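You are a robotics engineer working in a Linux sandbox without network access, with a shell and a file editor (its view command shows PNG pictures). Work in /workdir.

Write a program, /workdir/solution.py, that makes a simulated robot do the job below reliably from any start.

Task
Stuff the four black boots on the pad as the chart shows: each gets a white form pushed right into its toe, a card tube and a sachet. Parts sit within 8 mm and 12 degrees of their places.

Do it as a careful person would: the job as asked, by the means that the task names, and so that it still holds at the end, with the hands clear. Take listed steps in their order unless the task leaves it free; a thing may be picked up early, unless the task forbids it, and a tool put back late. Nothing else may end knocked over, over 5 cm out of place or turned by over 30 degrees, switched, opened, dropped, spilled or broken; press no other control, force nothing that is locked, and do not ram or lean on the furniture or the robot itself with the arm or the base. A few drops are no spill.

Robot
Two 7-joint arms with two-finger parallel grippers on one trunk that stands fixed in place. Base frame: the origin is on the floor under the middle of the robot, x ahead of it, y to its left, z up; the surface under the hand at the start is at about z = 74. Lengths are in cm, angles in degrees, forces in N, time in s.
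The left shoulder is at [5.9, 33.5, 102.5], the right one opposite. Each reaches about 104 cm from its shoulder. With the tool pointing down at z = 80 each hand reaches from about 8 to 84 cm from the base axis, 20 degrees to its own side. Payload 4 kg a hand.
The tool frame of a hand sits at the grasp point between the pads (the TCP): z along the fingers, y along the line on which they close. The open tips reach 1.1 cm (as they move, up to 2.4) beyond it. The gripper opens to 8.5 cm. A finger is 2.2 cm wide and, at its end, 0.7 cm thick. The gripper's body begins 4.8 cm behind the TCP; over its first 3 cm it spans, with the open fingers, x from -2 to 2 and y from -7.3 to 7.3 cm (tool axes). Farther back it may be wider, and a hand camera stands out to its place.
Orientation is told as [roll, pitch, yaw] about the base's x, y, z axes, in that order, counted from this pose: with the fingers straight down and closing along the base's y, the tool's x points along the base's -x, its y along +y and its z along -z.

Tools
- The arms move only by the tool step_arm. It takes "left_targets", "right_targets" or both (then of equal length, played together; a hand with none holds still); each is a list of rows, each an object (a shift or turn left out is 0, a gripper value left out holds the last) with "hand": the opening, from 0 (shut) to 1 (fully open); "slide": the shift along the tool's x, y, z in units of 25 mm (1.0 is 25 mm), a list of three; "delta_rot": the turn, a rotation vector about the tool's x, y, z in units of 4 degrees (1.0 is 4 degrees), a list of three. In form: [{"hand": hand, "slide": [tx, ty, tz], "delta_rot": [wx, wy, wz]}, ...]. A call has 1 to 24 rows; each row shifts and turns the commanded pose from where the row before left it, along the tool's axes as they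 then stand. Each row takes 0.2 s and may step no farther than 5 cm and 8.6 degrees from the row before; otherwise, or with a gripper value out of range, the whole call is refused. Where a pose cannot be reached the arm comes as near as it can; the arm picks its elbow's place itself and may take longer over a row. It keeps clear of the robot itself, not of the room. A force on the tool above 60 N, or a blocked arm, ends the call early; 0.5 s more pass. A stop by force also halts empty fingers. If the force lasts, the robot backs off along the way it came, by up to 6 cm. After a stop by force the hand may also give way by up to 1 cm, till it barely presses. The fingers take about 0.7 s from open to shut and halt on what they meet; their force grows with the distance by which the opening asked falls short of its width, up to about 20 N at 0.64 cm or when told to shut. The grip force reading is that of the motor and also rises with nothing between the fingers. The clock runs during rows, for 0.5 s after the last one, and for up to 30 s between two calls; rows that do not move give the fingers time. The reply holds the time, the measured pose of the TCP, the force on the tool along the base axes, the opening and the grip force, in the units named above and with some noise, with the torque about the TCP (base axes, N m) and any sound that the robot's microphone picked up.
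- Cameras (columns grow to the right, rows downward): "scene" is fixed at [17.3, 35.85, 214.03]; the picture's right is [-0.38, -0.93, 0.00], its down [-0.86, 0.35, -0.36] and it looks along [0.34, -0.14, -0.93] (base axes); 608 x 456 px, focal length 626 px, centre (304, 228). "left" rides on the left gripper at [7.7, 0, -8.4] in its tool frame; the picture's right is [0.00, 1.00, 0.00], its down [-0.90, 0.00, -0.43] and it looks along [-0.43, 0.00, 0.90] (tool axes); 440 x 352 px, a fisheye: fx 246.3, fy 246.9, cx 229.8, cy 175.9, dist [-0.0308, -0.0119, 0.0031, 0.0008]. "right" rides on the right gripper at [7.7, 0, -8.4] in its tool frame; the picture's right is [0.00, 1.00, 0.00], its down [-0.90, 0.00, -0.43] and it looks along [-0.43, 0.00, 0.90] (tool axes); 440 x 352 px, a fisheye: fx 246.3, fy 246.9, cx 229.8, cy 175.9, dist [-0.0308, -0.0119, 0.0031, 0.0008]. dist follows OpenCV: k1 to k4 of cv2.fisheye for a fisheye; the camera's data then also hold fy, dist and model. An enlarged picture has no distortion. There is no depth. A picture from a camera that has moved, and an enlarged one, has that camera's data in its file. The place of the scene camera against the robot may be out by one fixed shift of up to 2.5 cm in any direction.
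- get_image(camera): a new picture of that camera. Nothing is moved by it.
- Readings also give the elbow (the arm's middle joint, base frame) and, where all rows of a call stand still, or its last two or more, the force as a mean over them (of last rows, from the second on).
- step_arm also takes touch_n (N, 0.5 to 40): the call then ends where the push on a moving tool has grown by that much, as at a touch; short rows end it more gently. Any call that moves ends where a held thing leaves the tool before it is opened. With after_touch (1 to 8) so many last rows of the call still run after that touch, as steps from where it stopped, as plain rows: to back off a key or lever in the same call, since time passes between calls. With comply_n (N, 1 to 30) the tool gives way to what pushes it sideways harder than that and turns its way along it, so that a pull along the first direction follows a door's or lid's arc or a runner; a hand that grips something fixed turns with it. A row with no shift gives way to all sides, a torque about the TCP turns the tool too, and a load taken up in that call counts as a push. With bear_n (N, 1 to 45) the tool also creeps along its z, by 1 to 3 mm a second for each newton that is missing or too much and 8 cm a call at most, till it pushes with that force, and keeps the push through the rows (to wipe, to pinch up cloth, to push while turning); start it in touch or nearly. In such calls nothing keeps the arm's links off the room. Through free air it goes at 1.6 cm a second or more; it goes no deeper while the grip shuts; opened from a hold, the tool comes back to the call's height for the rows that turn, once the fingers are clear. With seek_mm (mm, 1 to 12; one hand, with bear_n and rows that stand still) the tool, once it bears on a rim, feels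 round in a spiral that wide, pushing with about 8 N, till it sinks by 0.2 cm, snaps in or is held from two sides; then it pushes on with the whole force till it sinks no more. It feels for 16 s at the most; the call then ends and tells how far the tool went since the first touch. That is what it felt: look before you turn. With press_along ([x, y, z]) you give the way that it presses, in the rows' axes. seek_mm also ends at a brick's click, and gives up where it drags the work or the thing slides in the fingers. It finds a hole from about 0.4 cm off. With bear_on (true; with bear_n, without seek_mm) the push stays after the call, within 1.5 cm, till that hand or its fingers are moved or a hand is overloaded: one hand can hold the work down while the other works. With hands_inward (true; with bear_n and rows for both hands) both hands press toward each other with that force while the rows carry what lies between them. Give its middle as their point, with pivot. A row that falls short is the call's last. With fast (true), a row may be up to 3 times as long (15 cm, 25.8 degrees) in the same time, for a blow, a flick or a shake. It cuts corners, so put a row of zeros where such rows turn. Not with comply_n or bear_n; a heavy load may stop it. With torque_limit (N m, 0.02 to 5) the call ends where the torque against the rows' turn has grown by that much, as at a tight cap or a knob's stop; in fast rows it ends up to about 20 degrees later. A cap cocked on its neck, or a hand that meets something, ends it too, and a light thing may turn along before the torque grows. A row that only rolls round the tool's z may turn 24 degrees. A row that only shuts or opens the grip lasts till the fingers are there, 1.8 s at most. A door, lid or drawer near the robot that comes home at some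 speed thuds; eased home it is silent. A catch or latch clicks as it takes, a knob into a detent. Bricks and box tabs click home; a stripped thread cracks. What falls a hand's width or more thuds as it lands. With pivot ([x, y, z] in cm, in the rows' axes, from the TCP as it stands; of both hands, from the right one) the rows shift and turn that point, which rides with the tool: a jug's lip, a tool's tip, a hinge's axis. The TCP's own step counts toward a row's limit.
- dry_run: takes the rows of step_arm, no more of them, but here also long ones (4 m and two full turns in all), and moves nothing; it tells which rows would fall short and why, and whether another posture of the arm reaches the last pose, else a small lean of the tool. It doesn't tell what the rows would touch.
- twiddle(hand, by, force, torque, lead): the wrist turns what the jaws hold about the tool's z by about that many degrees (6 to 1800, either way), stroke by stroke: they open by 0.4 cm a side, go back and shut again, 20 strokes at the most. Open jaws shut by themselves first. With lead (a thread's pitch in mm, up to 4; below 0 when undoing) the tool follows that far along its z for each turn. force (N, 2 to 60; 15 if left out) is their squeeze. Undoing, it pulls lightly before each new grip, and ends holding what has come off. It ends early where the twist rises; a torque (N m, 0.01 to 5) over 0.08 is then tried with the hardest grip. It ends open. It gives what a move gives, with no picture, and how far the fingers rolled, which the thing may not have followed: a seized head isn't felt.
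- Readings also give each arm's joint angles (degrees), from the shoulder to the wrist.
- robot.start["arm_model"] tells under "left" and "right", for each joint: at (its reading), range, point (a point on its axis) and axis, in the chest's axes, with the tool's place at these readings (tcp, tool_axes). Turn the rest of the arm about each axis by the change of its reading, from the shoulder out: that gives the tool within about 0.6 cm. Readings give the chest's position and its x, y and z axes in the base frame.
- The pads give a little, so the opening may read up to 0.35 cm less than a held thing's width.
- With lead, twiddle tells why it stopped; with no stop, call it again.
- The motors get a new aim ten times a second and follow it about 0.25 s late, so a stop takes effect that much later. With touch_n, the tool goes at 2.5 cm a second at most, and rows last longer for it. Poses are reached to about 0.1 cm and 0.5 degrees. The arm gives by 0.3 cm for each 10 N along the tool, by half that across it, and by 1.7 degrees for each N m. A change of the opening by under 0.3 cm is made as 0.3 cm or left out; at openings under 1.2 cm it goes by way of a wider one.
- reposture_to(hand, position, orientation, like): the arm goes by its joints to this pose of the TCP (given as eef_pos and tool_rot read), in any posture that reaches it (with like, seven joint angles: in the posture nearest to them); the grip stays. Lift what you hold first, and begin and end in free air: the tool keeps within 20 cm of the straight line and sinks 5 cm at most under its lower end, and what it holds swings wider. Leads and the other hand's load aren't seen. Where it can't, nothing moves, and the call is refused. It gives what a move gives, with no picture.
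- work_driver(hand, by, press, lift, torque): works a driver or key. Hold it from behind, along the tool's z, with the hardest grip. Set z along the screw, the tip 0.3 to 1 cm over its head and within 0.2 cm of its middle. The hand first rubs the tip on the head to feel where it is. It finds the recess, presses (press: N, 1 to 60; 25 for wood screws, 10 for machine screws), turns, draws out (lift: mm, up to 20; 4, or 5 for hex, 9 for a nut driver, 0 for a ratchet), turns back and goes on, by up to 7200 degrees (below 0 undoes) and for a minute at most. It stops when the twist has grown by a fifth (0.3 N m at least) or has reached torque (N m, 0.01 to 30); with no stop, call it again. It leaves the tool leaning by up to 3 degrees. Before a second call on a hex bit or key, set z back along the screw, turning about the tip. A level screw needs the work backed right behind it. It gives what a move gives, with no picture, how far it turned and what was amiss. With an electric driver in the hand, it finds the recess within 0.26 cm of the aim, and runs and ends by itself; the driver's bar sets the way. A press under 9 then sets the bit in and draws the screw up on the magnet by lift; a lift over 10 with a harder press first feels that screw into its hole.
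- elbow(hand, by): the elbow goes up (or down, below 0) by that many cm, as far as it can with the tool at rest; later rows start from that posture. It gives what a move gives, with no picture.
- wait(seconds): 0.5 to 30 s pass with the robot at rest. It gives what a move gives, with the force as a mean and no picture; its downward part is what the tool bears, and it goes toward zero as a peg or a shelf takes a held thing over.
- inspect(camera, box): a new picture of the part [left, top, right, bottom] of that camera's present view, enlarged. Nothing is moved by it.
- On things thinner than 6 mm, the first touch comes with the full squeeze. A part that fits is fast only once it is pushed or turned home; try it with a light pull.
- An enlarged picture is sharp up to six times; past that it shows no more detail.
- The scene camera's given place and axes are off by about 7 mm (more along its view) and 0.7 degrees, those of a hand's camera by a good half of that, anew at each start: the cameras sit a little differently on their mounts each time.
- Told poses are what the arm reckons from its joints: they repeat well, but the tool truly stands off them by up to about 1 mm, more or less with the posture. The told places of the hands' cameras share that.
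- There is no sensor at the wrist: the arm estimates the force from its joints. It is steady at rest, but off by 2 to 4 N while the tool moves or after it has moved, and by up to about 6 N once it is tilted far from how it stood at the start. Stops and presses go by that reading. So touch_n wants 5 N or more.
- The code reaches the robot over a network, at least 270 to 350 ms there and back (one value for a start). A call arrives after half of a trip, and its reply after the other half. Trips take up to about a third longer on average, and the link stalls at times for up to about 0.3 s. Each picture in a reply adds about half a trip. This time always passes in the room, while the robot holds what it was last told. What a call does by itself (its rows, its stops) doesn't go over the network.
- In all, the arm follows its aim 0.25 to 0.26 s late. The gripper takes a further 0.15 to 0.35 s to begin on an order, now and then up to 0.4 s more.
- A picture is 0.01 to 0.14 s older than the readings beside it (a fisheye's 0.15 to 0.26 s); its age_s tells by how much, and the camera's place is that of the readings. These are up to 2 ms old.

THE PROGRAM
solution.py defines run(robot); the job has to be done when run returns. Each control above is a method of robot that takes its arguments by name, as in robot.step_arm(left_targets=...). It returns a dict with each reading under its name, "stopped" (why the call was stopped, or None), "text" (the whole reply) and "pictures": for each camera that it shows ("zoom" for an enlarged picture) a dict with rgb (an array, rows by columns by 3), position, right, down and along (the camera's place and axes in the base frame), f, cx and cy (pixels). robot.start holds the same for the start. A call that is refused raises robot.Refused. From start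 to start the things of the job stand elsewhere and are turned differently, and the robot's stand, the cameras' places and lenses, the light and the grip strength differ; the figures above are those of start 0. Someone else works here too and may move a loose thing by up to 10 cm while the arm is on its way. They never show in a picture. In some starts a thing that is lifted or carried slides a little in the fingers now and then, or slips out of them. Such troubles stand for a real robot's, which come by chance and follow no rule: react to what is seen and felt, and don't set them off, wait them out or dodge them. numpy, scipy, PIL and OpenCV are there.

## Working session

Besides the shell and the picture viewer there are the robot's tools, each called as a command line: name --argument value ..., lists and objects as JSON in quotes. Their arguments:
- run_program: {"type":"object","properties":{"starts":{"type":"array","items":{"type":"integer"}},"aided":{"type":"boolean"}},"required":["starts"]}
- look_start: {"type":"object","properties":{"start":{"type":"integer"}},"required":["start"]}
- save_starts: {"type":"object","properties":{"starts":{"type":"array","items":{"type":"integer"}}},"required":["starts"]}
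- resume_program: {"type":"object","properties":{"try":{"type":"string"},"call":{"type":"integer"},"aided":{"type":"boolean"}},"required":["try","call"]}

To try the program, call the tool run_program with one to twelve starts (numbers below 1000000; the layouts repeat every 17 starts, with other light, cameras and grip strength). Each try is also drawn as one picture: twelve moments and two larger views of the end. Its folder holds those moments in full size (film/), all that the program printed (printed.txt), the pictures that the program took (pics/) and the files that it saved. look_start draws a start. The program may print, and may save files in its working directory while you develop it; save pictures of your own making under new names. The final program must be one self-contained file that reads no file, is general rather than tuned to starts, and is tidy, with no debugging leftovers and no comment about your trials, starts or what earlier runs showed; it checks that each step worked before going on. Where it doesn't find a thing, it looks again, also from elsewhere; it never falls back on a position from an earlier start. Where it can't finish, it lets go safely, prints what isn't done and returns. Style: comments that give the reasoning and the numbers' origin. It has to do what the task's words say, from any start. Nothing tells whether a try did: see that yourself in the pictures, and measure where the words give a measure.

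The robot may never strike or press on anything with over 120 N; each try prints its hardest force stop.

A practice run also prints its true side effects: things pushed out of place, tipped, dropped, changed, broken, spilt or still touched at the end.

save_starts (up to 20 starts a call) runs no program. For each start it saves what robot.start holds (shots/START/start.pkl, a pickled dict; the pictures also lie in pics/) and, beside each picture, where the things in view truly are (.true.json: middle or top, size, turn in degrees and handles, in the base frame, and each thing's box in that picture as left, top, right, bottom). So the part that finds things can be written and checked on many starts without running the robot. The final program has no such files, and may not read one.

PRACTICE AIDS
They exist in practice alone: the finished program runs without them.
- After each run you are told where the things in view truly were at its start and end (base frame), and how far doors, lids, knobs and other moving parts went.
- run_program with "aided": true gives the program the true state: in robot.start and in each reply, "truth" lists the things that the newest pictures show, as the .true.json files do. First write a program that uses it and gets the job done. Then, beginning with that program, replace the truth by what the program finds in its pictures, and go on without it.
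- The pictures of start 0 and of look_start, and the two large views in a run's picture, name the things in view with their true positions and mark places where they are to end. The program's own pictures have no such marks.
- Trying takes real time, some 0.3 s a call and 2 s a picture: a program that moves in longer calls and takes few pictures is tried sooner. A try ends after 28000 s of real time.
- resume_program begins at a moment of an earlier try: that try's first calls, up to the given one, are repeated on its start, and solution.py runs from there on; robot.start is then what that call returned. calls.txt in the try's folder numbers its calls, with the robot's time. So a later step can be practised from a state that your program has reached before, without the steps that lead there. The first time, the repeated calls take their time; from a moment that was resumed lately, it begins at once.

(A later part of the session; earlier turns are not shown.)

```bash
cd /workdir; cat src/f_things.py; cat rec.py
```

```text
# ---------------------------------------------------------------- the things

class Thing:
    """Something on the table. Its class tells how it looks and lies, and how much room it takes."""
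    colour = None
    rests = [shift(z=TABLE)]  # the ways it may lie; the first is upright
    yaws = range(0, 360, 15)
    hint, sure = 0.5, 0.5  # search score worth a fit; match that settles it. Both lie between those of true and false finds.

    def __init__(self, M):
        self.pose = M

    @property
    def centre(self):
        return put(self.pose, self.middle)

    def columns(self):
        points = put(self.pose, self.hull)
        return np.c_[points[:, :2], np.full(len(points), 0.4), points[:, 2]]

    def refit(self, views, spread=1.0):
        """Follow the thing to where the views show it, on the table. False if they do not show it nearby."""
        turn = 0 if len(self.yaws) == 1 and self.pose[2, 2] > 0.9 else 6 * spread
        M, score = fit(self.shape, views, self.pose, (spread, spread, 0, 0, 0, turn), shift(*self.centre))
        self.score = score
        if score >= self.sure:
            self.pose = M
        return score >= self.sure


class Form(Thing):
    name, shape, colour = "form", staticmethod(form_outline), staticmethod(pulp_colour)
    middle, hull, apart = (0, 0, 4), FORM[::3, ::5].reshape(-1, 3), 6
    hint, sure = 0.33, 0.36


class Tube(Thing):
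    name, shape = "tube", staticmethod(tube_outline)
    middle, hull, apart = (0, 0, 8), np.array([(2.6 * cos(a), 2.6 * sin(a), z) for a in range(0, 360, 30) for z in (0, 4, 8, 12, 16)]), 5
    yaws = [0]
    hint = 0.4


class Rack(Thing):
    name, shape = "rack", staticmethod(rack_outline)
    middle, hull, apart = (0, 0, 2), np.array(list(itertools.product(np.linspace(-6.8, 6.8, 9), np.linspace(-4.3, 4.3, 6), [2.2]))), 8
    yaws = range(0, 180, 12)
    hint, sure = 0.6, 0.47

    def sachets(self, view):
        """The sachets in the slots: a slot with none shows dark wood."""
        pixels = view.project(put(self.pose, [[(x + d, y, 2.4) for d in (-0.8, 0, 0.8)] for x, y in SLOTS]))
        tone = view.sample(pixels).mean(1)
        filled = (tone[:, 2] - tone[:, 0] > -14) & (tone[:, 1] > 130) & view.shows(pixels).all(1)
        return [Sachet(self.pose @ shift(x, y, 0.45)) for (x, y), there in zip(SLOTS, filled) if there]


class Sachet(Thing):
    """4 x 0.8 x 5.2 cm; its frame lies in its lower seam, x along that."""
    name = "sachet"
    middle, hull, apart = (0, 0, 2.6), np.array(list(itertools.product((-1.8, -0.6, 0.6, 1.8), [0], (0, 5.2)))), 3


class Boot(Thing):
    name, shape = "boot", staticmethod(lambda eye: MOUTH)
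    middle, apart = (-6.85, 0, 91), 8
    rests, yaws = [np.eye(4)], (-30, -15, 0, 15, 30)
    hint, sure = 0.55, 0.5

    def __init__(self, M):
        super().__init__(M)
        self.mark, self.tube, self.done = None, None, []

    def columns(self):
        # x, radius and top of the shaft, the pull tab and the vamp
        own = np.array([(-6.6, 3.9, 90.9), (-9.3, 3.3, 91.3), (-3.9, 3.3, 91.3), (-11.5, 1.5, 91.4), (-13, 0.8, 94.1),
                        (1, 4.7, 85), (6, 5, 82), (9, 4.5, 81)] + [(-7.7, 2.8, 93.9)] * (self.tube is not None))
        return np.c_[put(self.pose, own[:, :1] * X)[:, :2], own[:, 1:]]

    def sharpen(self, view):
        """Against a light ground the piping shows its outer edge, against a dark one its inner edge or both."""
        light = view.sample(view.project(put(self.pose, boot_rim(0.7, 1)[:, :1]))).mean((1, 2)) > 145
        edges = np.vstack([boot_rim(0.08, 1)[light], boot_rim(-0.09, 1)[~light], boot_rim(0.18, -1)[~light], TAB])
        self.pose = fit(lambda eye: edges, [view], self.pose, (0.3, 0.3, 0, 0, 0, 2), shift(*self.centre))[0]

    def tongue(self, view):
        """The x of a form's rear edge in the boot: a step from dark to light along its middle. None if there is none."""
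        x = np.arange(-11.5, -2.4, 0.05)
        line = np.c_[x, 0 * x, tongue_height(x)]
        tone = view.sample(view.project(put(self.pose, [line + y * Y for y in (-0.8, -0.4, 0, 0.4, 0.8)]))).mean((0, 2))
        step = tone[12:] - tone[:-12]
        self.step = step.max()
        return np.average(x[6:-6], weights=np.maximum(step - 0.8 * step.max(), 0)) if step.max() > 20 else None


def tongue_height(x):
    """The top of a form's tongue sinks as the form slides down from the heel into the toe."""
    return np.interp(x, (-10.2, -8.8, -6.5, -3.9), (87.7, 87.15, 86.4, 85.95))


def spot(kind, views, middle, extent, rests=1, yaws=None):
    """The things of a kind that the views show within the extent round the middle, the surest first."""
    attitudes = [spin(yaw * Z) @ rest for rest in kind.rests[:rests] for yaw in yaws or kind.yaws]
    things = []
    for score, M in search(kind.shape, views, attitudes, middle, extent, 0.9, colour=kind.colour):
        thing = kind(M)
        showing = [view for view in views if view.shows(view.project(thing.centre))]
        showing.sort(key=lambda view: -unit(view.eye - thing.centre)[2])
        if score > kind.hint and showing and thing.refit(showing[:3], 1.2):
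            things.append(thing)
    things.sort(key=lambda thing: -thing.score)
    return [a for i, a in enumerate(things) if all(norm(a.centre - b.centre) > kind.apart for b in things[:i])]
"""dev only: wraps the robot, keeps every picture with its truth and readings, logs to log.txt"""
import pickle, numpy as np, traceback, time, sys
class Rec:
    def __init__(s,robot):
        s._r=robot; s.start=robot.start; s.Refused=robot.Refused; s.log=[]; s.n=0; s.tag=''; s.last=robot.start; s.truth=robot.start.get('truth'); s.f=open('log.txt','w')
    def say(s,*a): print(f'[{s.n}]',*a,file=s.f,flush=True)
    def __getattr__(s,name):
        f=getattr(s._r,name)
        def call(**kw):
            s.n+=1
            try: r=f(**kw)
            except s.Refused as e: s.say(f'{name} REFUSED {e}'); raise
            fr=sys._getframe(1); names=[]
            while fr:
                if fr.f_code.co_filename.endswith('final.py') and fr.f_code.co_name not in ('look','run','look_at','<listcomp>','move','travel'): names.append(fr.f_code.co_name)
                fr=fr.f_back
            tag='.'.join(names[::-1][-2:]) or s.tag
            if name=='reposture_to': s.say('reposture', s.last[kw['hand']+'_joint angles'],r[kw['hand']+'_joint angles'])
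            if 'left_eef_pos' in r: s.last=r
            if r.get('stopped'): s.say(f'{tag} stopped: {r["stopped"][:90]}')
            if name=='dry_run' and 'short' in r['text']: s.say(f'{tag} dry: {r["text"][:160]}')
            if 'text' in r and name!='dry_run':
                extra=[l for l in r['text'].split('\n') if not l.startswith(('t:','head pan','left_','right_','chest','left joints','right joints','taken','every row','stopped'))]
                if extra: s.say(f'{tag} said: {extra}')
            e=dict(n=s.n,name=name,tag=tag,kw={k:v for k,v in kw.items() if 'targets' not in k},read={k:v for k,v in s.last.items() if k not in('pictures','text','truth','arm_model')},truth=r.get('truth') if r.get('pictures') else None,pics=r.get('pictures'))
            if e['truth']: s.truth=e['truth']
            s.log.append(e); return r
        return call
    def dump(s,**kw): pickle.dump(dict(start=s.start,log=s.log,**kw),open('rec.pkl','wb'))
def drive(robot,fn=None):
    import final as F
    np.set_printoptions(suppress=True,precision=2,linewidth=200)
    r=Rec(robot); t=time.process_time()
    def both(*a): print(f'[{r.n}]',*a); r.say('PRINT',*a)
    F.print=both
    def near(thing):
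        name={'boot':'black boot','rack':'none'}.get(thing.name,thing.name); c=F.put(thing.pose,{'boot':(0,0,84),'form':(0,0,4.9)}.get(thing.name,thing.middle))
        T=[x for x in r.truth or [] if name in x['name']]
        if not T: return ''
        x=min(T,key=lambda x:F.norm(c-x['centre'])); return f"err {(c-x['centre'])[:2]} yaw {x['yaw']} tilt {x['tilt']}"
    def wrap(cls,name,after):
        f=getattr(cls,name)
        def g(self,*a,**k):
            out=f(self,*a,**k); after(self,out,*a); return out
        setattr(cls,name,g)
    wrap(F.Thing,'refit',lambda s,o,*a: sys._getframe(2).f_code.co_name not in('spot','inspect') and r.say('refit',s.name,f'{s.score:.2f}',s.centre,round(F.heading(s.pose),1),near(s)))
    wrap(F.Boot,'sharpen',lambda s,o,*a: r.say('boot',f'{s.score:.2f}',s.centre,round(F.heading(s.pose),1),near(s)))
    wrap(F.Boot,'tongue',lambda s,o,*a: r.say('tongue',o and round(o,2),round(s.step)))
    def tube_in(s,o,b,v): r.say('tube_in',f'{b.tube_score:.2f}',o and F.put(F.inv(b.pose)@o.pose,(0,0,16)),o and near(o))
    wrap(F.Job,'tube_in',tube_in)
    wrap(F.Job,'check_hold',lambda s,o,arm,*a: r.say('hold',f'{arm.load.score:.2f}',F.put(arm.load.in_hand,arm.load.middle),'gap',arm.gap,near(type(arm.load)(arm.pose@arm.load.in_hand))))
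    wrap(F.Job,'take',lambda s,o,arm,th,*a: r.say('took',th.name,arm.side,'gap',arm.gap,'tilt',round(np.degrees(np.arccos(-arm.pose[2,2])))))
    wrap(F.Job,'rummage',lambda s,o,*a: r.say('rummage',a[0],*[f'{x.name}{x.centre.round(1)}{x.score:.2f}{x.pose[2,:3]}' for x in o]))
    wrap(F.Job,'take_stock',lambda s,o: r.say('stock',*[f'{x.name}{x.centre[:2].round()}{x.score:.2f}' for x in s.boots+s.loose]))
    job=F.Job(r)
    try: fn(job,r) if fn else job.run()
    except Exception: print(traceback.format_exc()[-900:])
    finally:
        r.dump(cal={a.side:a.calibration for a in job.arms}); print('cpu',round(time.process_time()-t),'calls',r.n,'t',r.last['t'])
```

```bash
cd /workdir; cat src/g_job.py
```

```text
# ---------------------------------------------------------------- the job

def require(condition, complaint):
    if not condition:
        raise Trouble(complaint)


def tube_grip(azimuth, tilt):
    """The tool's pose in the tube's frame: the pads just under the upper end, which stands 2 cm out of a boot."""
    return shift(z=15.3) @ pointing(azimuth, tilt) @ shift(z=-0.85)


def sachet_grip(azimuth, tilt):
    """The tool's pose in the sachet's frame, the pads on its faces above the rack."""
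    return shift(z=4.3) @ pointing(azimuth, tilt) @ shift(z=-1.4)


# The way of a form down the shaft as x, z and pitch for form_in: steep past the mouth, then flattening under the instep.
WAY_IN = [(-10, 104, 58), (-10, 98, 64), (-9.5, 96, 64), (-8.6, 94, 64), (-7.7, 92, 64), (-7.3, 90, 64), (-7.0, 88.6, 63),
          (-6.5, 86.9, 56), (-5.9, 85, 44), (-5, 83, 32), (-4.3, 82, 26)]
PINCHES = [tongue_pinch(*angles) for angles in ((18, 30), (20, 35), (15, 25), (20, 40), (18, 30, 2, -1), (20, 35, 2, -1))]
HOME = -4.55  # the tongue's edge is at -3.75 when the tip meets the toe
HEEL = shift(-8.15, 0, 77.85)  # a tube's place in a boot


class Job:
    def __init__(self, robot):
        self.arms = self.left, self.right = Arm(robot, "left"), Arm(robot, "right")
        self.working = self.left
        self.boots, self.loose, self.pad = [], [], None

    # ------------------------------------------------------------ getting about

    def columns(self, but=None):
        # The chart leans back from 22 cm behind the pad's middle, 26 cm high.
        chart = [(*put(self.pad, (24 + d, y, 0))[:2], 3, 80 + 1.73 * d) for y in range(-20, 21, 5) for d in (0, 4, 8, 12)]
        return np.vstack([thing.columns() for thing in self.boots + self.loose if thing is not but] + [chart])

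    def merit(self, arm, poses, gap, room, margin):
        """Above 0 if the arm reaches the poses with the hand this far from the room's columns; at best 6."""
        slack = arm.slack(poses).min()
        if slack < -3:
            return slack - 50
        return min(slack, 6) + 10 * min(0, clearance(poses, hand_points(gap), room) - margin)

    def use(self, arm):
        """One arm works at a time; the other waits out at its own side."""
        if arm is not self.working:
            self.park(self.working)
        self.working = arm
        return arm

    def park(self, arm):
        arm.travel(shift(36, 58 * arm.outward, 112) @ pointing(40 * arm.outward, 10), OPEN)

    def look_at(self, target, distance, arms=None, tilts=(25.5, 35, 45, 15)):
        """A view of the target from about that far, from straight above if an arm can get there."""
        room = self.columns()
        arms = arms or sorted(self.arms, key=lambda arm: arm is not self.working)
        for arm, more, tilt, turn in itertools.product(arms, (0, 4, 8), tilts, (0, 30, -30, 60, -60, 90, -90)):
            x, y, _ = target - arm.shoulder
            M = pointing(np.degrees(np.arctan2(y, x)) + turn, tilt)
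            M = shift(*target - put(M @ CAMERA, (distance + more) * Z)) @ M
            if self.merit(arm, [M], OPEN, room, 2.5) > 0:
                require(self.use(arm).travel(M, OPEN), "the arm was stopped")
                return arm.look()
        raise Trouble(f"no view of {np.round(target)}")

    # ------------------------------------------------------------ finding things

    def survey(self, arm):
        """Six views of the arm's half of the table, turned all ways so that they also calibrate its camera."""
        self.use(arm)
        views = []
        for x, y, z, azimuth, tilt in ((48, 10, 112, -60, 15), (44, 16, 114, 0, 35), (48, 26, 112, 60, 20),
                                       (58, 14, 108, -120, 5), (46, -4, 110, 20, 40), (52, 0, 110, 100, 10)):
            y = 22 + y if arm is self.left else -8 - y
            arm.travel(arm.within_reach(shift(x, y, z) @ pointing(azimuth * arm.outward, tilt)), OPEN)
            views.append(arm.look())
        arm.calibration = calibrate(views)
        for view in views:
            view.adjust(*arm.calibration)
        return views

    def take_stock(self):
        right, left = self.survey(self.right), self.survey(self.left)
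        self.boots = sorted(spot(Boot, left + right, (57, 20), (28, 45))[:4], key=lambda boot: -boot.pose[1, 3])
        require(len(self.boots) == 4, "the four boots were not found")
        x, y, _ = self.boots[0].pose[:3, 3] - self.boots[3].pose[:3, 3]
        self.pad = flat(*np.mean([boot.pose[:3, 3] for boot in self.boots], 0), np.degrees(np.arctan2(-x, y)))
        self.loose = spot(Tube, right, (65, -15), (40, 40))[:4] + spot(Rack, right, (48, -15), (25, 28))[:1]
        left += [self.look_at(put(self.pad, (x, 38, 76)), 40) for x in (-12, 11)]
        self.loose += spot(Form, left, (57, 58), (32, 25), yaws=range(-45, 46, 15))[:4]

    def known(self, kind):
        """The loose things of a kind; if none is known, the table is searched."""
        things = [thing for thing in self.loose if type(thing) is kind]
        if not things:
            side = 1 if kind is Form else -1
            for x, y in ((-10, 40), (12, 40), (-10, 60), (12, 60), (32, 40), (-20, 0), (-10, -40), (12, -40)):
                things = self.rummage(put(self.pad, (x, side * y, 0)), [kind])
                if things:
                    break
        require(things, f"no {kind.name} was found")
        return things

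    def rummage(self, place, kinds):
        """Look afresh at what lies within 16 cm of a place."""
        try:
            views = [self.look_at(np.r_[place[:2], 80], 36)]
        except Trouble:
            return []
        near = lambda thing: abs(thing.centre - place)[:2].max() < 16
        found = [thing for kind in kinds for thing in spot(kind, views, place, (16, 16), len(kind.rests))
                 if all(norm(thing.centre - boot.centre) > 7 for boot in self.boots)]
        self.loose = [old for old in self.loose
                      if all(type(old) is not type(new) or norm(old.centre - new.centre) > old.apart for new in found)] + found
        return found

    def inspect(self, boot, arms=None):
        """Look into a boot from above, and note where it stands."""
        for distance in (21, 27):
            view = self.look_at(boot.centre - 2 * Z, distance, arms)
            if not boot.refit([view]):
                others = [other for other in self.boots if other is not boot]
                found = [new for new in spot(Boot, [view], boot.pose[:3, 3], (12, 12))
                         if all(norm(new.centre - other.centre) > 6 for other in others)]
                boot.pose = found[0].pose if found else boot.pose
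            elif norm(view.project(boot.centre) - view.centre) < 40:
                boot.sharpen(view)
                boot.mark = boot.pose if boot.mark is None else boot.mark
                return view
        raise Trouble("the boot was not seen from above")

    # ------------------------------------------------------------ taking and carrying

    def approach(self, arm, thing, grip, gap, stations, lift):
        """Close in on a thing, with a look from each station (given from the grasp's pose), since it may be moved."""
        for station in stations:
            goal = thing.pose @ grip
            if station is stations[0]:
                require(arm.travel(station(goal), gap, [goal, shift(z=lift) @ goal]), "the arm was stopped")
            else:
                arm.move(station(goal), step=2)
            if not thing.refit([arm.look()], 1.2 if station is stations[0] else 0.5):
                self.loose.remove(thing)
                raise Trouble(f"the {thing.name} is not where it was")

    def take(self, arm, thing, grip, squeeze, widths, lift):
        require(arm.move(thing.pose @ grip, step=0.6, touch_n=8), "the hand met something")
        arm.grip(squeeze)
        if thing in self.loose:
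            self.loose.remove(thing)
        require(widths[0] < arm.gap < widths[1], f"the {thing.name} is not between the fingers")
        arm.load, thing.in_hand, thing.widths, thing.taken_at = thing, inv(grip), widths, arm.aim
        self.carry(arm, arm.move(shift(z=lift) @ arm.aim, step=1.5))

    def carry(self, arm, arrived):
        """Check a move made with a load."""
        thing = arm.load
        if arm.gap < thing.widths[0] or "left the tool" in (arm.stopped or ""):
            arm.load = None
            raise Trouble(f"the {thing.name} slipped out")
        require(arrived, "the arm was stopped")

    def check_hold(self, arm, boot, spread, noise):
        """Things slide in the plane of the pads: see how the load lies now, and that the boot is still there."""
        thing, view = arm.load, arm.look()
        expected = arm.pose @ thing.in_hand
        M, thing.score = fit(thing.shape, [view], expected, spread, arm.pose @ shift(z=1.2))
        require(thing.score > 0.3, f"the {thing.name} lies askew in the fingers")
        if norm(put(M, thing.hull) - put(expected, thing.hull)).max() > noise:
            thing.in_hand = inv(arm.pose) @ M
        seen = Boot(boot.pose)
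        there = seen.refit([view.behind(put(M, thing.hull))], 0.6)
        self.seen = seen
        require(there and norm(seen.centre - boot.centre) < 0.7, "the boot is not where it was")

    def let_go(self, arm, gap):
        arm.grip(gap)
        arm.load = None

    def recover(self, kind):
        """After a trouble: put back what is still held, draw away, and see how things lie now."""
        arm = self.working
        place = put(arm.pose, 4 * Z)
        if arm.load:
            back = arm.load.taken_at
            place = put(back, 4 * Z)
            if arm.travel(shift(z=6) @ back):
                arm.move(back, step=0.5, touch_n=6)
        if arm.gap < 7:
            self.let_go(arm, arm.gap + 1.2)
        arm.move(arm.aim @ shift(z=-3), shift(z=3) @ arm.aim @ shift(z=-3), step=1.5)
        self.rummage(place, [kind])

    # ------------------------------------------------------------ steps 1 and 2: the form

    def bring_form(self, boot):
        arm = self.left
        way = [form_in(boot.pose, *station) for station in WAY_IN]

        def merit(form, k):
            M = form.pose @ PINCHES[k]
            poses = [M @ shift(z=-back) for back in (0, 3, 6, 10)] + [shift(z=4) @ M, shift(z=11) @ M]
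            inside = arm.slack([F @ PINCHES[k] for F in way[1:]]).min()
            return min(self.merit(arm, poses, 2.6, self.columns(form), 1.5), inside, 4) - 0.7 * k - form.centre[0] / 50

        form, k = max(itertools.product(self.known(Form), range(len(PINCHES))), key=lambda choice: merit(*choice))
        self.use(arm)
        self.approach(arm, form, PINCHES[k], 2.6, [lambda M: M @ shift(z=-10), lambda M: M @ shift(z=-4)], 10)
        self.take(arm, form, PINCHES[k], 0, (0.25, 1.3), 6)
        self.carry(arm, arm.travel(arm.within_reach(way[0] @ PINCHES[k]), then=[F @ PINCHES[k] for F in way[1:]]))
        self.check_hold(arm, boot, (0.15, 0, 0, 0, 5, 0), 0)
        way = [F @ inv(form.in_hand) for F in way]
        self.carry(arm, arm.move(way[1], step=1.5))
        arm.move(*way[2:], step=0.5, angle=3, touch_n=8)
        self.carry(arm, put(arm.pose, form.in_hand[:3, 3])[2] < 84)
        self.let_go(arm, 1.6)
        arm.move(arm.aim @ shift(z=-3), shift(z=3) @ arm.aim @ shift(z=-6), step=0.8)

    def push_form(self, boot, x):
        """The shut fingers go down behind the tongue and push it forward, leaning so as to clear the mouth."""
        arm = self.working
        start = max(x - 1.5, -10.9)
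        lean = max(-21, 5.3 * (start + 6.3))
        way = [(start + 0.3, 95, 0.6 * lean), (start, 91, lean), (start, tongue_height(x) - 0.9, lean)]
        way += [(a, np.interp(a, (-10.5, -6.5, -4.9), (86.8, 85.5, 85.3)), min(9, 5.3 * (a + 6.2)))
                for a in np.linspace(start + 0.8, -4.85, 5)]
        way += [(-5.3, 85.8, 5), (-6, 95, 3)]
        way = max(([boot.pose @ shift(x, 0, z) @ spin(-lean * Y) @ spin(roll * Z) @ DOWN @ shift(z=-2.4) for x, z, lean in way]
                   for roll in (90, -90)), key=lambda poses: arm.slack(poses).min())
        require(arm.travel(way[0], 0, way[1:]), "the arm was stopped")
        arm.move(*way[1:3], step=0.6, touch_n=7)
        if put(arm.pose, 2.4 * Z)[2] < tongue_height(x) + 0.3:
            arm.move(*way[3:-2], step=0.4, angle=3)
            arm.move(way[-2], step=1)
        arm.move(way[-1], step=1)

    def form_step(self, boot):
        x = boot.tongue(self.inspect(boot, [self.left]))
        if x is None:
            self.bring_form(boot)
        elif x < HOME:
            self.push_form(boot, x)
        return x is not None and x >= HOME

    # ------------------------------------------------------------ step 3: the tube

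    def tube_in(self, boot, view):
        """The tube that stands in the boot, or None."""
        M, score = fit(lambda eye: TUBE_END, [view], boot.pose @ HEEL, (0, 0, 0.5, 5, 6, 0), boot.pose @ HEEL)
        boot.tube, boot.tube_score = Tube(M) if score > 0.5 else None, score
        return boot.tube

    def bring_tube(self, boot):
        goal, room, plans = boot.pose @ HEEL, self.columns(), []
        for arm, tilt in itertools.product(self.arms, (20, 10, 30, 40, 0, 50, 58)):
            def best(M, gap, room, lift):
                grips = [tube_grip(azimuth, tilt) for azimuth in sorted(range(-150, 151, 15), key=abs)]
                return max(((self.merit(arm, [M @ G, shift(z=lift) @ M @ G], gap, room, 1), G) for G in grips), key=first)

            placing = best(goal, 6.8, room, 15)
            for tube in self.known(Tube) if placing[0] > -3 else ():
                taking = best(tube.pose, 8, self.columns(tube), 8)
                # Those nearest to the robot and the boots go first: they are in the way of the others.
                liking = tube.centre[1] / 20 - tube.centre[0] / 60 - abs(tilt - 20) / 15 + 2 * (arm is self.working)
                plans.append((min(placing[0], taking[0]) + liking, arm, tube, taking[1], goal @ placing[1]))
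        _, arm, tube, grip, place = max(plans, key=first)
        self.use(arm)
        self.approach(arm, tube, grip, 8, [lambda M: shift(z=5) @ M], 8)
        self.take(arm, tube, grip, 5.1, (5.18, 5.9), 4)
        self.carry(arm, arm.travel(shift(z=16) @ place, then=[place]))
        self.check_hold(arm, boot, (0.3, 0, 0, 0, 3, 0), 0.7)
        held = place @ tube.in_hand
        place = pose(p=put(boot.pose @ HEEL, (0, 0, 0))) @ pose(np.eye(3)) @ spin(self.upright(held)) @ shift(*-held[:3, 3]) @ place
        self.carry(arm, arm.move(shift(z=15) @ place, step=1.5))
        arm.move(shift(z=0.05) @ place, step=0.5, touch_n=7)
        self.carry(arm, arm.pose[2, 3] < place[2, 3] + 1.2)
        self.let_go(arm, 6.8)
        arm.move(shift(z=4) @ arm.aim, step=1.2)

    @staticmethod
    def upright(M):
        return np.degrees(np.cross(M[:3, 2], Z))

    def tube_step(self, boot):
        tube = self.tube_in(boot, self.inspect(boot))
        if tube is None:
            self.bring_tube(boot)
        return tube is not None

    # ------------------------------------------------------------ step 4: the sachet

    def sachet_step(self, boot):
        rack = self.known(Rack)[0]
        if not any(type(thing) is Sachet for thing in self.loose):
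            view = self.look_at(rack.centre, 26, [self.right])
            if not rack.refit([view]):
                self.loose.remove(rack)
                raise Trouble("the rack is not where it was")
            self.loose += rack.sachets(view)
        top, plans = put(boot.tube.pose, TUBE_LONG * Z), []
        for arm, tilt in itertools.product(self.arms, (0, 15, 30, 45)):
            drops = [(azimuth, flat(*top, heading(boot.pose)) @ shift(z=-2.5) @ sachet_grip(azimuth, tilt)) for azimuth in range(-180, 180, 15)]
            merits = [self.merit(arm, [M, shift(z=5) @ M], 2, self.columns(boot), 1.5) - DROP_LIKING(azimuth) for azimuth, M in drops]
            for sachet, azimuth in itertools.product([thing for thing in self.loose if type(thing) is Sachet], (0, 180)):
                M = sachet.pose @ sachet_grip(azimuth, tilt)
                taking = self.merit(arm, [M, shift(z=7) @ M], 3, self.columns(sachet), 0.1)
                plans.append((min(taking, 4) + max(merits) - tilt / 8 + 2 * (arm is self.working), arm, sachet,
                              sachet_grip(azimuth, tilt), drops[np.argmax(merits)][1]))
        require(plans, "no sachet is left in the rack")
        _, arm, sachet, grip, drop = max(plans, key=first)
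        self.use(arm)
        in_rack = inv(rack.pose) @ sachet.pose
        try:
            self.approach(arm, rack, in_rack @ grip, 3, [lambda M: shift(z=6) @ M], 7)
        except Trouble:
            self.loose = [thing for thing in self.loose if type(thing) is not Sachet]
            raise
        sachet.pose = rack.pose @ in_rack
        self.take(arm, sachet, grip, 0, (0.4, 1.2), 6)
        self.carry(arm, arm.travel(shift(z=5) @ drop, then=[drop]))
        require(self.tube_in(boot, arm.look()), "the tube is not where it was")
        drop = shift(*(put(boot.tube.pose, TUBE_LONG * Z) - top) * (1, 1, 0)) @ drop
        self.carry(arm, arm.move(shift(z=4.5) @ drop, step=1))
        self.carry(arm, arm.move(drop, step=0.4, touch_n=6))
        self.let_go(arm, 1.8)
        heard = "thud" in arm.text
        arm.move(shift(z=5) @ drop, step=1.5)
        self.tube_in(boot, self.inspect(boot))
        return True

    # ------------------------------------------------------------ the whole

    def run(self):
        self.take_stock()
        for name, step, kind, order in (("form", self.form_step, Form, 1), ("tube", self.tube_step, Tube, 1),
                                        ("sachet", self.sachet_step, Rack, -1)):
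            for boot in self.boots[::order]:
                for _ in range(8 if len(boot.done) == ("form", "tube", "sachet").index(name) else 0):
                    try:
                        if step(boot):
                            boot.done.append(name)
                            break
                    except Trouble as trouble:
                        print(f"{name}: {trouble}")
                        self.recover(kind)
        self.park(self.working)
        print([boot.done for boot in self.boots])


def first(choice):
    return choice[0]


def DROP_LIKING(azimuth):
    return abs((azimuth + 90) % 180 - 90) / 30
```

```bash
cd /workdir; sed -n 1,40p runs/016_start13/log.txt | cut -c1-200; cat runs/016_start13/printed.txt | head -30; echo ------; sed -n '/\[121\]/,/\[140\]/p' runs/016_start16/log.txt | cut -c1-220; echo; sed -n '/\[120\]/,/\[127\]/p' runs/016_start15/log.txt | cut -c1-220; python drops.py 16.12 16.15; cat vis.py; cat drops.py
```

```text
[1] park.would_reach dry: left hand would fall short: row 11, 12, 13, 14, 15, 16, 17, 18, 19, 20, 21 (row 11: joint 6, 7 at its end (1 is at the shoulder); short by 2.4 cm and 8.0 degree
Traceback (most recent call last):
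  File "/workdir/rec.py", line 56, in drive
    try: fn(job,r) if fn else job.run()
         ~~^^^^^^^
  File "solution.py", line 5, in exp
    job.take_stock()
    ~~~~~~~~~~~~~~^^
  File "/workdir/rec.py", line 44, in g
    out=f(self,*a,**k); after(self,out,*a); return out
  File "/workdir/final.py", line 900, in take_stock
    require(len(self.boots) == 4, "the four boots were not found")
    ~~~~~~~^^^^^^^^^^^^^^^^^^^^^^^^^^^^^^^^^^^^^^^^^^^^^^^^^^^^^^^
  File "/workdir/final.py", line 817, in require
    raise Trouble(complaint)
final.Trouble: the four boots were not found

cpu 12 calls 44 t 82.2
------
[121] boot 0.76 [57.75 39.26 91.  ] -0.3 err [-0.    0.02] yaw 0.0 tilt 0
[121] tongue None 6
[124] refit form 0.56 [50.86 65.49 78.  ] -5.9 err [-0.04 -0.01] yaw -5.0 tilt 3
[126] refit form 0.49 [50.9  65.48 78.  ] -5.3 err [-0.   -0.02] yaw -5.0 tilt 3
[129] took form left gap 0.68 tilt 61
[132] refit boot 0.65 [57.68 39.25 91.  ] 0.4 err [-0.07  0.1 ] yaw 0.0 tilt 0
[132] hold 0.40 [-2.66 -1.55  9.46] gap 0.68 err [-0.   -0.11] yaw 2.0 tilt 55
[137] INS (np.float64(88.8), array([ 0.7,  3.2, -0.8])) (np.float64(85.4), array([ 1.4,  4.2, -1. ])) (np.float64(82.4), array([0.8, 2.5, 0.1])) (np.float64(80.2), array([-0.2,  2.6, -0.2]))
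[139] OFF 0.6
[142] boot 0.75 [57.74 27.87 91.  ] -0.2 err [-0.01 -0.15] yaw 0.0 tilt 0
[142] tongue None 5
[145] refit form 0.52 [68.82 63.31 78.  ] 1.4 err [0.02 0.11] yaw 1.0 tilt 3
[147] refit form 0.51 [68.76 63.23 78.  ] 0.3 err [-0.04  0.03] yaw 1.0 tilt 3
[150] took form left gap 0.68 tilt 60
[153] refit boot 0.97 [57.69 27.74 91.  ] 2.6 err [-0.06  0.05] yaw 0.0 tilt 0
[153] hold 0.41 [-2.58 -1.55  9.47] gap 0.68 err [ 0.08 -0.11] yaw 1.0 tilt 55
[158] INS (np.float64(88.8), array([-0.7,  2. ,  0.5])) (np.float64(85.5), array([0.9, 0.9, 0. ])) (np.float64(82.4), array([ 1.5,  2.9, -1.7])) (np.float64(80.2), array([ 1.9,  1.1, -1.6]))
[163] boot 0.74 [57.67 28.53 91.  ] -2.7 err [ 0.01 -0.2 ] yaw -3.0 tilt 0
[163] tongue -9.13 109
[172] boot 0.71 [57.72 28.53 91.  ] -2.7 err [ 0.06 -0.19] yaw -3.0 tilt 0
[172] tongue -4.22 86
[172] OFF -0.6
[175] boot 0.77 [57.76 14.14 91.  ] -0.3 err [0.01 0.  ] yaw 0.0 tilt 0
[175] tongue None 8
[178] refit form 0.52 [74.07 52.29 78.  ] -6.6 err [-0.03  0.09] yaw -7.0 tilt 3
[180] refit form 0.51 [74.09 52.15 78.  ] -7.7 err [-0.01 -0.05] yaw -7.0 tilt 3
[183] took form left gap 0.68 tilt 61
[186] refit boot 0.84 [57.74 14.69 91.  ] -8.2 err [-0.08 -0.38] yaw 0.0 tilt 0
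[186] hold 0.43 [-2.71 -1.55  9.44] gap 0.68 err [ 0.01 -0.09] yaw 2.0 tilt 56
[191] INS (np.float64(88.8), array([ 1. ,  3.7, -0.6])) (np.float64(85.5), array([ 0.5,  5.2, -0.1])) (np.float64(82.4), array([ 1. ,  2.5, -2.2])) (np.float64(80.1), array([ 2.3,  3.6, -3.2]))
[196] boot 0.74 [57.62 13.54 91.  ] 2.3 err [0.07 0.12] yaw 2.0 tilt 0
[196] tongue -8.78 123
[205] boot 0.74 [57.63 13.54 91.  ] 2.2 err [0.07 0.1 ] yaw 2.0 tilt 0
[205] tongue -4.12 83
[205] OFF 0.35
[208] boot 0.80 [57.76  2.8  91.  ] 0.5 err [0.01 0.06] yaw 0.0 tilt 0
[208] tongue None 14
[211] refit form 0.55 [50.91 51.12 78.  ] 0.4 err [ 0.11 -0.08] yaw 1.0 tilt 3
[213] refit form 0.55 [50.42 51.1  78.  ] -0.6 err [-0.38 -0.1 ] yaw 1.0 tilt 3
[216] took form left gap 0.68 tilt 57
[219] refit boot 0.91 [57.71  2.71 91.  ] 0.8 err [-0.04 -0.  ] yaw 0.0 tilt 0
[219] hold 0.45 [-2.04 -1.63  9.52] gap 0.68 err [ 0.18 -0.07] yaw 1.0 tilt 55
[220] TROUBLE the arm was stopped
[223] recover stopped: stopped in row 12 (left hand): the force on the tool changed by as much as was asked; the 
[228] rummage [45.01 51.02 80.9 ] form[50.7 49.8 78. ]0.38[0. 0. 1.]
[231] boot 0.79 [57.73  2.82 91.  ] 0.6 err [-0.02 -0.01] yaw 0.0 tilt 0
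[231] tongue None 16
[234] refit form 0.48 [50.12 51.1  78.  ] 0.6 err [-0.28 -0.2 ] yaw 0.0 tilt 3
[236] refit form 0.52 [50.47 51.24 78.  ] -0.8 err [ 0.07 -0.06] yaw 0.0 tilt 3
[239] took form left gap 0.68 tilt 64
[242] refit boot 0.58 [57.66  2.66 91.  ] 1.8 err [-0.09 -0.03] yaw 0.0 tilt 0
[242] hold 0.39 [-3.19 -1.49  9.24] gap 0.68 err [ 0.03 -0.15] yaw 3.0 tilt 55
[247] INS (np.float64(88.8), array([-0.1,  3.8, -0.8])) (np.float64(85.5), array([1.2, 3. , 0.1])) (np.float64(82.4), array([ 0.3,  3.4, -1.1])) (np.float64(80.2), array([ 0.7,  2.7, -1.8]))
[252] boot 0.81 [57.78  2.99 91.  ] -0.1 err [ 0.03 -0.02] yaw -1.0 tilt 0
[252] tongue -9.25 123
[261] boot 0.78 [57.78  2.97 91.  ] -0.1 err [ 0.03 -0.04] yaw -1.0 tilt 0
[261] tongue -4.27 76
[264] boot 0.77 [57.78 39.27 91.  ] -0.3 err [0.03 0.04] yaw 0.0 tilt 0
[264] tube_in 0.39 None None
[267] refit tube 0.88 [ 65.87 -13.81  82.  ] 0.0 err [-0.03 -0.01] yaw -68.0 tilt 0
[270] took tube left gap 5.44 tilt 20
[273] refit boot 0.81 [57.51 39.46 91.  ] -5.0 err [-0.27 -0.33] yaw 0.0 tilt 0
[273] hold 0.54 [-2.5   0.    7.71] gap 5.44 err [ 0.   -0.01] yaw -54.0 tilt 0
[275] tube_step.bring_tube stopped: stopped in row 21 (left hand): the force on the tool changed by as much as was asked; the 

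[120] boot 0.84 [43.92 40.54 91.  ] 0.3 err [0.07 0.08] yaw 1.0 tilt 0
[120] tongue -8.77 116
[126] OFF 0.6
[129] boot 0.85 [44.09 29.21 91.  ] 0.5 err [ 0.04 -0.13] yaw 1.0 tilt 0
[129] tongue None 6
[132] refit form 0.63 [67.99 53.21 78.  ] 1.9 err [-0.01 -0.09] yaw 2.0 tilt 3
[134] refit form 0.56 [68.08 53.24 78.  ] 2.0 err [ 0.08 -0.06] yaw 2.0 tilt 3
[137] took form left gap 0.69 tilt 60
[140] refit boot 0.58 [43.88 29.15 91.  ] 0.8 err [-0.17 -0.16] yaw 1.0 tilt 0
[140] hold 0.58 [-2.44 -1.55  9.47] gap 0.64 err [ 0.09 -0.02] yaw 1.0 tilt 55
[145] form_step.bring_form stopped: stopped in row 6 (left hand): the force on the tool changed by as much as was asked; the c
[145] INS (np.float64(88.9), array([ 0.9, -1.2, -0.3])) (np.float64(85.6), array([ 0.7, -1.7, -0.1])) (np.float64(82.4), array([ 0. ,  0.3, -0.4])) (np.float64(81.5), array([-0.4,  1.9,  0. ]))
[150] boot 0.85 [43.99 29.58 91.  ] -1.1 err [ 0.04 -0.15] yaw -1.0 tilt 0
[150] tongue -9.73 127
[153] form_step.push_form stopped: stopped in row 15 (left hand): the force on the tool changed by as much as was asked; the 
[159] boot 0.86 [44.   29.58 91.  ] -1.1 err [ 0.04 -0.15] yaw -1.0 tilt 0
[159] tongue -4.25 91
[159] OFF -0.6
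[162] boot 0.85 [44.22 15.46 91.  ] 0.4 err [-0.03  0.11] yaw 1.0 tilt 0
[162] tongue None 10
[165] refit form 0.57 [61.18 65.45 78.  ] -26.4 err [-0.02 -0.05] yaw -26.0 tilt 3
[167] refit form 0.54 [61.18 65.48 78.  ] -26.5 err [-0.02 -0.02] yaw -26.0 tilt 3
[170] took form left gap 0.69 tilt 57
[173] refit boot 0.79 [44.05 15.7  91.  ] -4.3 err [-0.22 -0.21] yaw 1.0 tilt 0
[173] hold 0.46 [-2.07 -1.63  9.6 ] gap 0.69 err [0.06 0.01] yaw 0.0 tilt 55
[178] INS (np.float64(88.8), array([ 1.3,  1.7, -1.1])) (np.float64(85.5), array([1.7, 2.3, 1. ])) (np.float64(82.4), array([1.3, 1.2, 0.5])) (np.float64(80.2), array([-0.7,  1.3, -0.7]))
[183] boot 0.84 [44.12 14.96 91.  ] 2.5 err [0.06 0.06] yaw 3.0 tilt 0
[183] tongue -8.87 123
[192] boot 0.85 [44.12 14.98 91.  ] 2.4 err [0.07 0.07] yaw 3.0 tilt 0
[192] tongue -4.3 85
[192] OFF 0.35
[195] boot 0.82 [44.35  4.06 91.  ] 1.1 err [-0.   -0.01] yaw 1.0 tilt 0
[195] tongue None 13
[198] rummage [40.43 62.27 -0.  ] form[40.2 62.6 78. ]0.57[0. 0. 1.] form[33.3 76.7 78. ]0.39[0. 0. 1.]
[201] refit form 0.58 [40.44 62.66 78.  ] 1.3 err [-0.06 -0.04] yaw 1.0 tilt 3
[203] refit form 0.58 [40.42 62.66 78.  ] 1.4 err [-0.08 -0.04] yaw 1.0 tilt 3
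[206] took form left gap 0.69 tilt 61
[210] refit boot 0.60 [44.19  4.06 91.  ] 0.7 err [-0.16 -0.05] yaw 1.0 tilt 0
[210] hold 0.47 [-2.5  -1.55  9.48] gap 0.69 err [ 0.04 -0.18] yaw 3.0 tilt 55
[215] INS (np.float64(88.8), array([ 0.1, -0.9,  1.5])) (np.float64(85.4), array([ 0.6, -2.3, -0.2])) (np.float64(82.5), array([ 0.4,  0.5, -0.8])) (np.float64(80.1), array([-1.,  0., -2.]))
[220] boot 0.83 [44.39  4.36 91.  ] -0.2 err [0.04 0.04] yaw 0.0 tilt 0
[220] tongue -9.07 132
[221] push_form.would_reach dry: left hand would fall short: row 16 (row 16: joint 1 at its end (1 is at the shoulder); short by 0.5 cm and 1.0 degrees; another posture of the arm reaches the l
[222] push_form.would_reach dry: left hand would fall short: row 17, 18, 19, 20, 21, 23, 24 (row 17: joint 1, 7 at its end (1 is at the shoulder); short by 0.3 cm and 9.0 degrees; another postu
[224] reposture [143.6, 4.7, 115.5, 91.1, -8.3, 65.9, 9.8] [56.5, 29.1, 47.5, 52.7, -26.4, 117.4, -110.7]
[233] boot 0.82 [44.37  4.38 91.  ] -0.1 err [0.02 0.07] yaw 0.0 tilt 0
[233] tongue -4.25 74
[236] boot 0.86 [43.94 40.53 91.  ] 0.2 err [-0.01  0.05] yaw 1.0 tilt 0
[236] tube_in 0.40 None None
[239] refit tube 0.83 [ 58.7  -12.03  82.  ] 0.0 err [-0.    0.07] yaw -122.0 tilt 0
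[242] took tube left gap 5.52 tilt 10
[245] refit boot 0.89 [43.89 40.73 91.  ] -1.8 err [-0.06  0.02] yaw 1.0 tilt 0
[245] hold 0.67 [-1.27  0.    8.04] gap 5.52 err [-0.08  0.01] yaw -122.0 tilt 0
[253] boot 0.86 [43.94 40.54 91.  ] 0.2 err [-0.01  0.07] yaw 1.0 tilt 0
[253] tube_in 0.98 [-7.63  0.06 93.83] err [-0.   -0.03] yaw -123.0 tilt 2
[256] boot 0.85 [44.02 29.57 91.  ] -1.0 err [ 0.07 -0.05] yaw -1.0 tilt 0
[256] tube_in 0.41 None None
[259] refit tube 0.84 [ 47.74 -24.14  82.  ] 0.0 err [-0.06  0.06] yaw 28.0 tilt 0
[262] took tube left gap 5.52 tilt 10
[265] refit boot 0.83 [43.9  29.68 91.  ] -3.0 err [-0.06 -0.17] yaw -1.0 tilt 0
[265] hold 0.43 [-1.27  0.    8.04] gap 5.45 err [-0.21 -0.01] yaw 48.0 tilt 1
[273] boot 0.84 [44.03 29.56 91.  ] -1.0 err [ 0.08 -0.06] yaw -1.0 tilt 0
[273] tube_in 0.98 [-7.79  0.1  93.83] err [ 0.01 -0.07] yaw 49.0 tilt 1
[276] boot 0.85 [44.12 15.02 91.  ] 2.3 err [0.07 0.1 ] yaw 3.0 tilt 0
[276] tube_in 0.36 None None
[279] refit tube 0.81 [71.86 -4.61 82.  ] 0.0 err [ 0.06 -0.01] yaw -73.0 tilt 0
[282] took tube left gap 5.4 tilt 20
[285] refit boot 0.88 [44.02 15.04 91.  ] 3.0 err [-0.04  0.2 ] yaw 3.0 tilt 0
[285] hold 0.68 [-2.5   0.    7.71] gap 5.4 err [-0.04  0.05] yaw -71.0 tilt 0
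[293] boot 0.82 [44.13 15.02 91.  ] 2.5 err [0.08 0.11] yaw 3.0 tilt 0
[293] tube_in 0.98 [-7.45 -0.15 93.82] err [-0.11  0.1 ] yaw -71.0 tilt 2
[296] boot 0.84 [44.41  4.39 91.  ] -0.1 err [0.06 0.08] yaw 0.0 tilt 0
[296] tube_in 0.41 None None
[301] refit tube 0.84 [ 65.94 -28.79  82.  ] 0.0 err [ 0.04 -0.19] yaw 87.0 tilt 0
[304] took tube right gap 5.52 tilt 0
[307] refit boot 0.87 [44.39  4.28 91.  ] -0.8 err [ 0.04 -0.11] yaw 0.0 tilt 0
[307] hold 0.49 [0.   0.   8.15] gap 5.52 err [-0.01 -0.03] yaw 87.0 tilt 1
[315] boot 0.74 [44.49  4.24 91.  ] 0.3 err [ 0.14 -0.03] yaw 0.0 tilt 0
[315] tube_in 0.98 [-7.77  0.25 93.99] err [ 0.08 -0.24] yaw 88.0 tilt 1
[318] refit rack 0.67 [ 36.7 -11.6  76. ] 88.4 
[321] refit rack 0.65 [ 36.72 -11.69  76.  ] 88.2 
[324] took sachet right gap 0.76 tilt 0
[328] tube_in 0.91 [-7.71  0.23 93.93] err [ 0.11 -0.25] yaw 88.0 tilt 1
[331] let_go.grip said: ['heard: thud']
[335] boot 0.76 [44.45  4.24 91.  ] 0.1 err [ 0.1  -0.04] yaw 0.0 tilt 0
[335] tube_in 0.97 [-7.77  0.26 93.97] err [ 0.04 -0.23] yaw 88.0 tilt 1
[338] refit rack 0.70 [ 36.66 -11.65  76.  ] 88.4 
[341] took sachet right gap 0.76 tilt 0
[345] tube_in 0.93 [-7.35 -0.29 93.86] err [-0.06  0.03] yaw -71.0 tilt 2
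[348] let_go.grip said: ['heard: thud']
[352] boot 0.84 [44.24 14.89 91.  ] 2.6 err [ 0.19 -0.01] yaw 3.0 tilt 0
[352] tube_in 0.99 [-7.51 -0.13 93.96] err [-0.03 -0.02] yaw -71.0 tilt 2
[358] refit rack 0.79 [ 36.65 -11.51  76.  ] 88.3 
[361] took sachet left gap 0.76 tilt 0
[364] tube_in 0.91 [-7.76  0.07 93.77] err [ 0.02 -0.08] yaw 49.0 tilt 1
[367] let_go.grip said: ['heard: thud']
[371] boot 0.85 [44.   29.55 91.  ] -1.1 err [ 0.05 -0.08] yaw -1.0 tilt 0
[371] tube_in 0.98 [-7.79  0.11 93.81] err [-0.02 -0.07] yaw 49.0 tilt 1
[374] refit rack 0.78 [ 36.6 -11.5  76. ] 88.0 
[377] took sachet left gap 0.76 tilt 0
[381] tube_in 0.90 [-7.56  0.06 93.8 ] err [ 0.03 -0.03] yaw -123.0 tilt 2
[384] let_go.grip said: ['heard: thud']
[388] boot 0.88 [43.92 40.55 91.  ] 0.2 err [-0.03  0.08] yaw 1.0 tilt 0
[388] tube_in 0.98 [-7.62  0.05 93.83] err [-0.02 -0.02] yaw -123.0 tilt 2
16.12 r az 90 tool 0 tube [-7.6  -0.33] 2 rel [-7.47 -0.49 95.12] -> None
16.12 r az 90 tool 0 tube [-7.6  -0.33] 2 rel [-7.47 -0.49 95.12] -> None
16.12 r az 90 tool 0 tube [-7.7  0.2] 2 rel [-7.54 -0.04 95.15] -> (array([-7.3, -0.2, 80.3]), 5, 90)
16.12 r az 90 tool 0 tube [-7.72  0.06] 2 rel [-7.7  -0.01 94.84] -> (array([-7.21, -0.1 , 80.3 ]), 11, 89)
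16.12 r az 90 tool 15 tube [-7.7  0.1] 2 rel [-7.58 -0.05 95.02] -> (array([-7. ,  0. , 80.3]), 13, 89)
16.15 r az 90 tool 0 tube [-7.9  0.3] 1 rel [-7.57  0.2  95.25] -> None
16.15 r az 90 tool 0 tube [-7.9  0.3] 1 rel [-7.57  0.2  95.25] -> None
16.15 r az 90 tool 0 tube [-7.61 -0.  ] 2 rel [-7.29 -0.12 95.03] -> (array([-7.02, -0.23, 80.3 ]), 5, 89)
16.15 l az 90 tool 0 tube [-7.9   0.06] 1 rel [-7.64 -0.02 95.11] -> (array([-8.6 , -0.05, 80.2 ]), 20, 89)
16.15 l az 89 tool 0 tube [-7.9   0.24] 2 rel [-7.54  0.26 95.11] -> (array([-7.2 ,  0.13, 80.3 ]), 8, 89)
from final import *
import ds,pickle,os
np.set_printoptions(suppress=True,precision=2,linewidth=170)
RUNS=['12','13.1','13.2','13.3','13.4','14.19','14.5','14.6','14.7','14.8','14.9']
def mk(p,seat=()):
    v=View(p,p['read'][p['side']+'_finger_gap'],*seat); v.p=p; return v
def six(M): return np.r_[M[:3,3],turn_of(M)]
def mounts(R,fresh=False):
    f=R['dir']+'/mounts.pkl'
    if os.path.exists(f) and not fresh: return pickle.load(open(f,'rb'))
    out={}
    for side in ('left','right'):
        V=[mk(p) for p in ds.pics(R,'survey'+side)]; out[side]=calibrate(V)
    pickle.dump(out,open(f,'wb')); return out
def views(run,*tags):
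    R=ds.load(run); m=mounts(R); return [mk(p,m[p['side']]) for t in tags for p in ds.pics(R,t) if p['side']!='scene']
def truth(p,name,near=None):
    c=[t for t in p['truth'] if name in t['name']]
    return c if near is None else min(c,key=lambda t:norm(np.subtract(t['centre'][:len(near)],near)))
def draw(v,pts=(),sc=2,g=0.7,col=((255,0,0),(0,255,0),(0,128,255),(255,255,0)),box=None,rgb=None):
    im=(255*((v.rgb if rgb is None else rgb)/255.)**g).astype(np.uint8); o=np.zeros(2)
    if box is not None:
        x0,y0,x1,y1=[int(a) for a in box]; x0=max(x0,0);y0=max(y0,0); im=im[y0:y1,x0:x1]; o=np.array([x0,y0])
    im=cv2.resize(im,None,fx=sc,fy=sc,interpolation=cv2.INTER_CUBIC)
    for P,c in zip(pts,col):
        if len(P)==0: continue
        for q in (v.project(P) if P.shape[-1]==3 else P).reshape(-1,2): cv2.circle(im,tuple(((q-o+.5)*sc*4-2).round().astype(int).tolist()),4,c,-1,cv2.LINE_AA,2)
    return im
def around(v,P,size):
    c=v.project(np.asarray(P,float)); x0=int(np.clip(c[0]-size/2,0,440-size)); y0=int(np.clip(c[1]-size/2,0,352-size)); return x0,y0,x0+size,y0+size
def nviews(run,tag=None,ns=None):
    R=ds.load(run); return [mk(p,R['cal'][p['side']]) for p in ds.pics(R,None,ns) if tag is None or tag in p['tag']]
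from vis import *
import sys
for run in sys.argv[1:]:
    R=ds.load(run); log=R['log']
    for i,e in enumerate(log):
        if e['name']=='get_image' and e['tag']=='sachet_step':
            side=e['kw']['camera']; rel=[x for x in log[i:] if 'let_go' in x['tag']]; after=[x for x in log[i:] if x['name']=='get_image' and 'inspect' in x['tag']]
            if not rel or not after: continue
            rd=rel[0]['read']; tool=pose(Rotation.from_euler('xyz',rd[side+'_tool_rot'],degrees=True).as_matrix(),rd[side+'_eef_pos'])@DOWN; p=put(tool,(0,0,2)); b=after[0]
            T=truth(b,'tube',p[:2]); Bt=truth(b,'black boot',p[:2]+(8,0)); B=flat(*Bt['centre'][:2],0,Bt['yaw']); s=truth(b,'sachet',p[:2]) if truth(b,'sachet') else None; f=lambda c:put(inv(B),c)
            print(run,side[0],'az',round((heading(tool)-Bt['yaw'])%180),'tool',round(np.degrees(np.arccos(-tool[2,2]))),'tube',f(T['centre'])[:2],T['tilt'],'rel',f(p),'->',(f(s['centre']),s['tilt'],round((s['yaw']-Bt['yaw'])%180)) if s and norm(s['centre'][:2]-p[:2])<3 else None)
```

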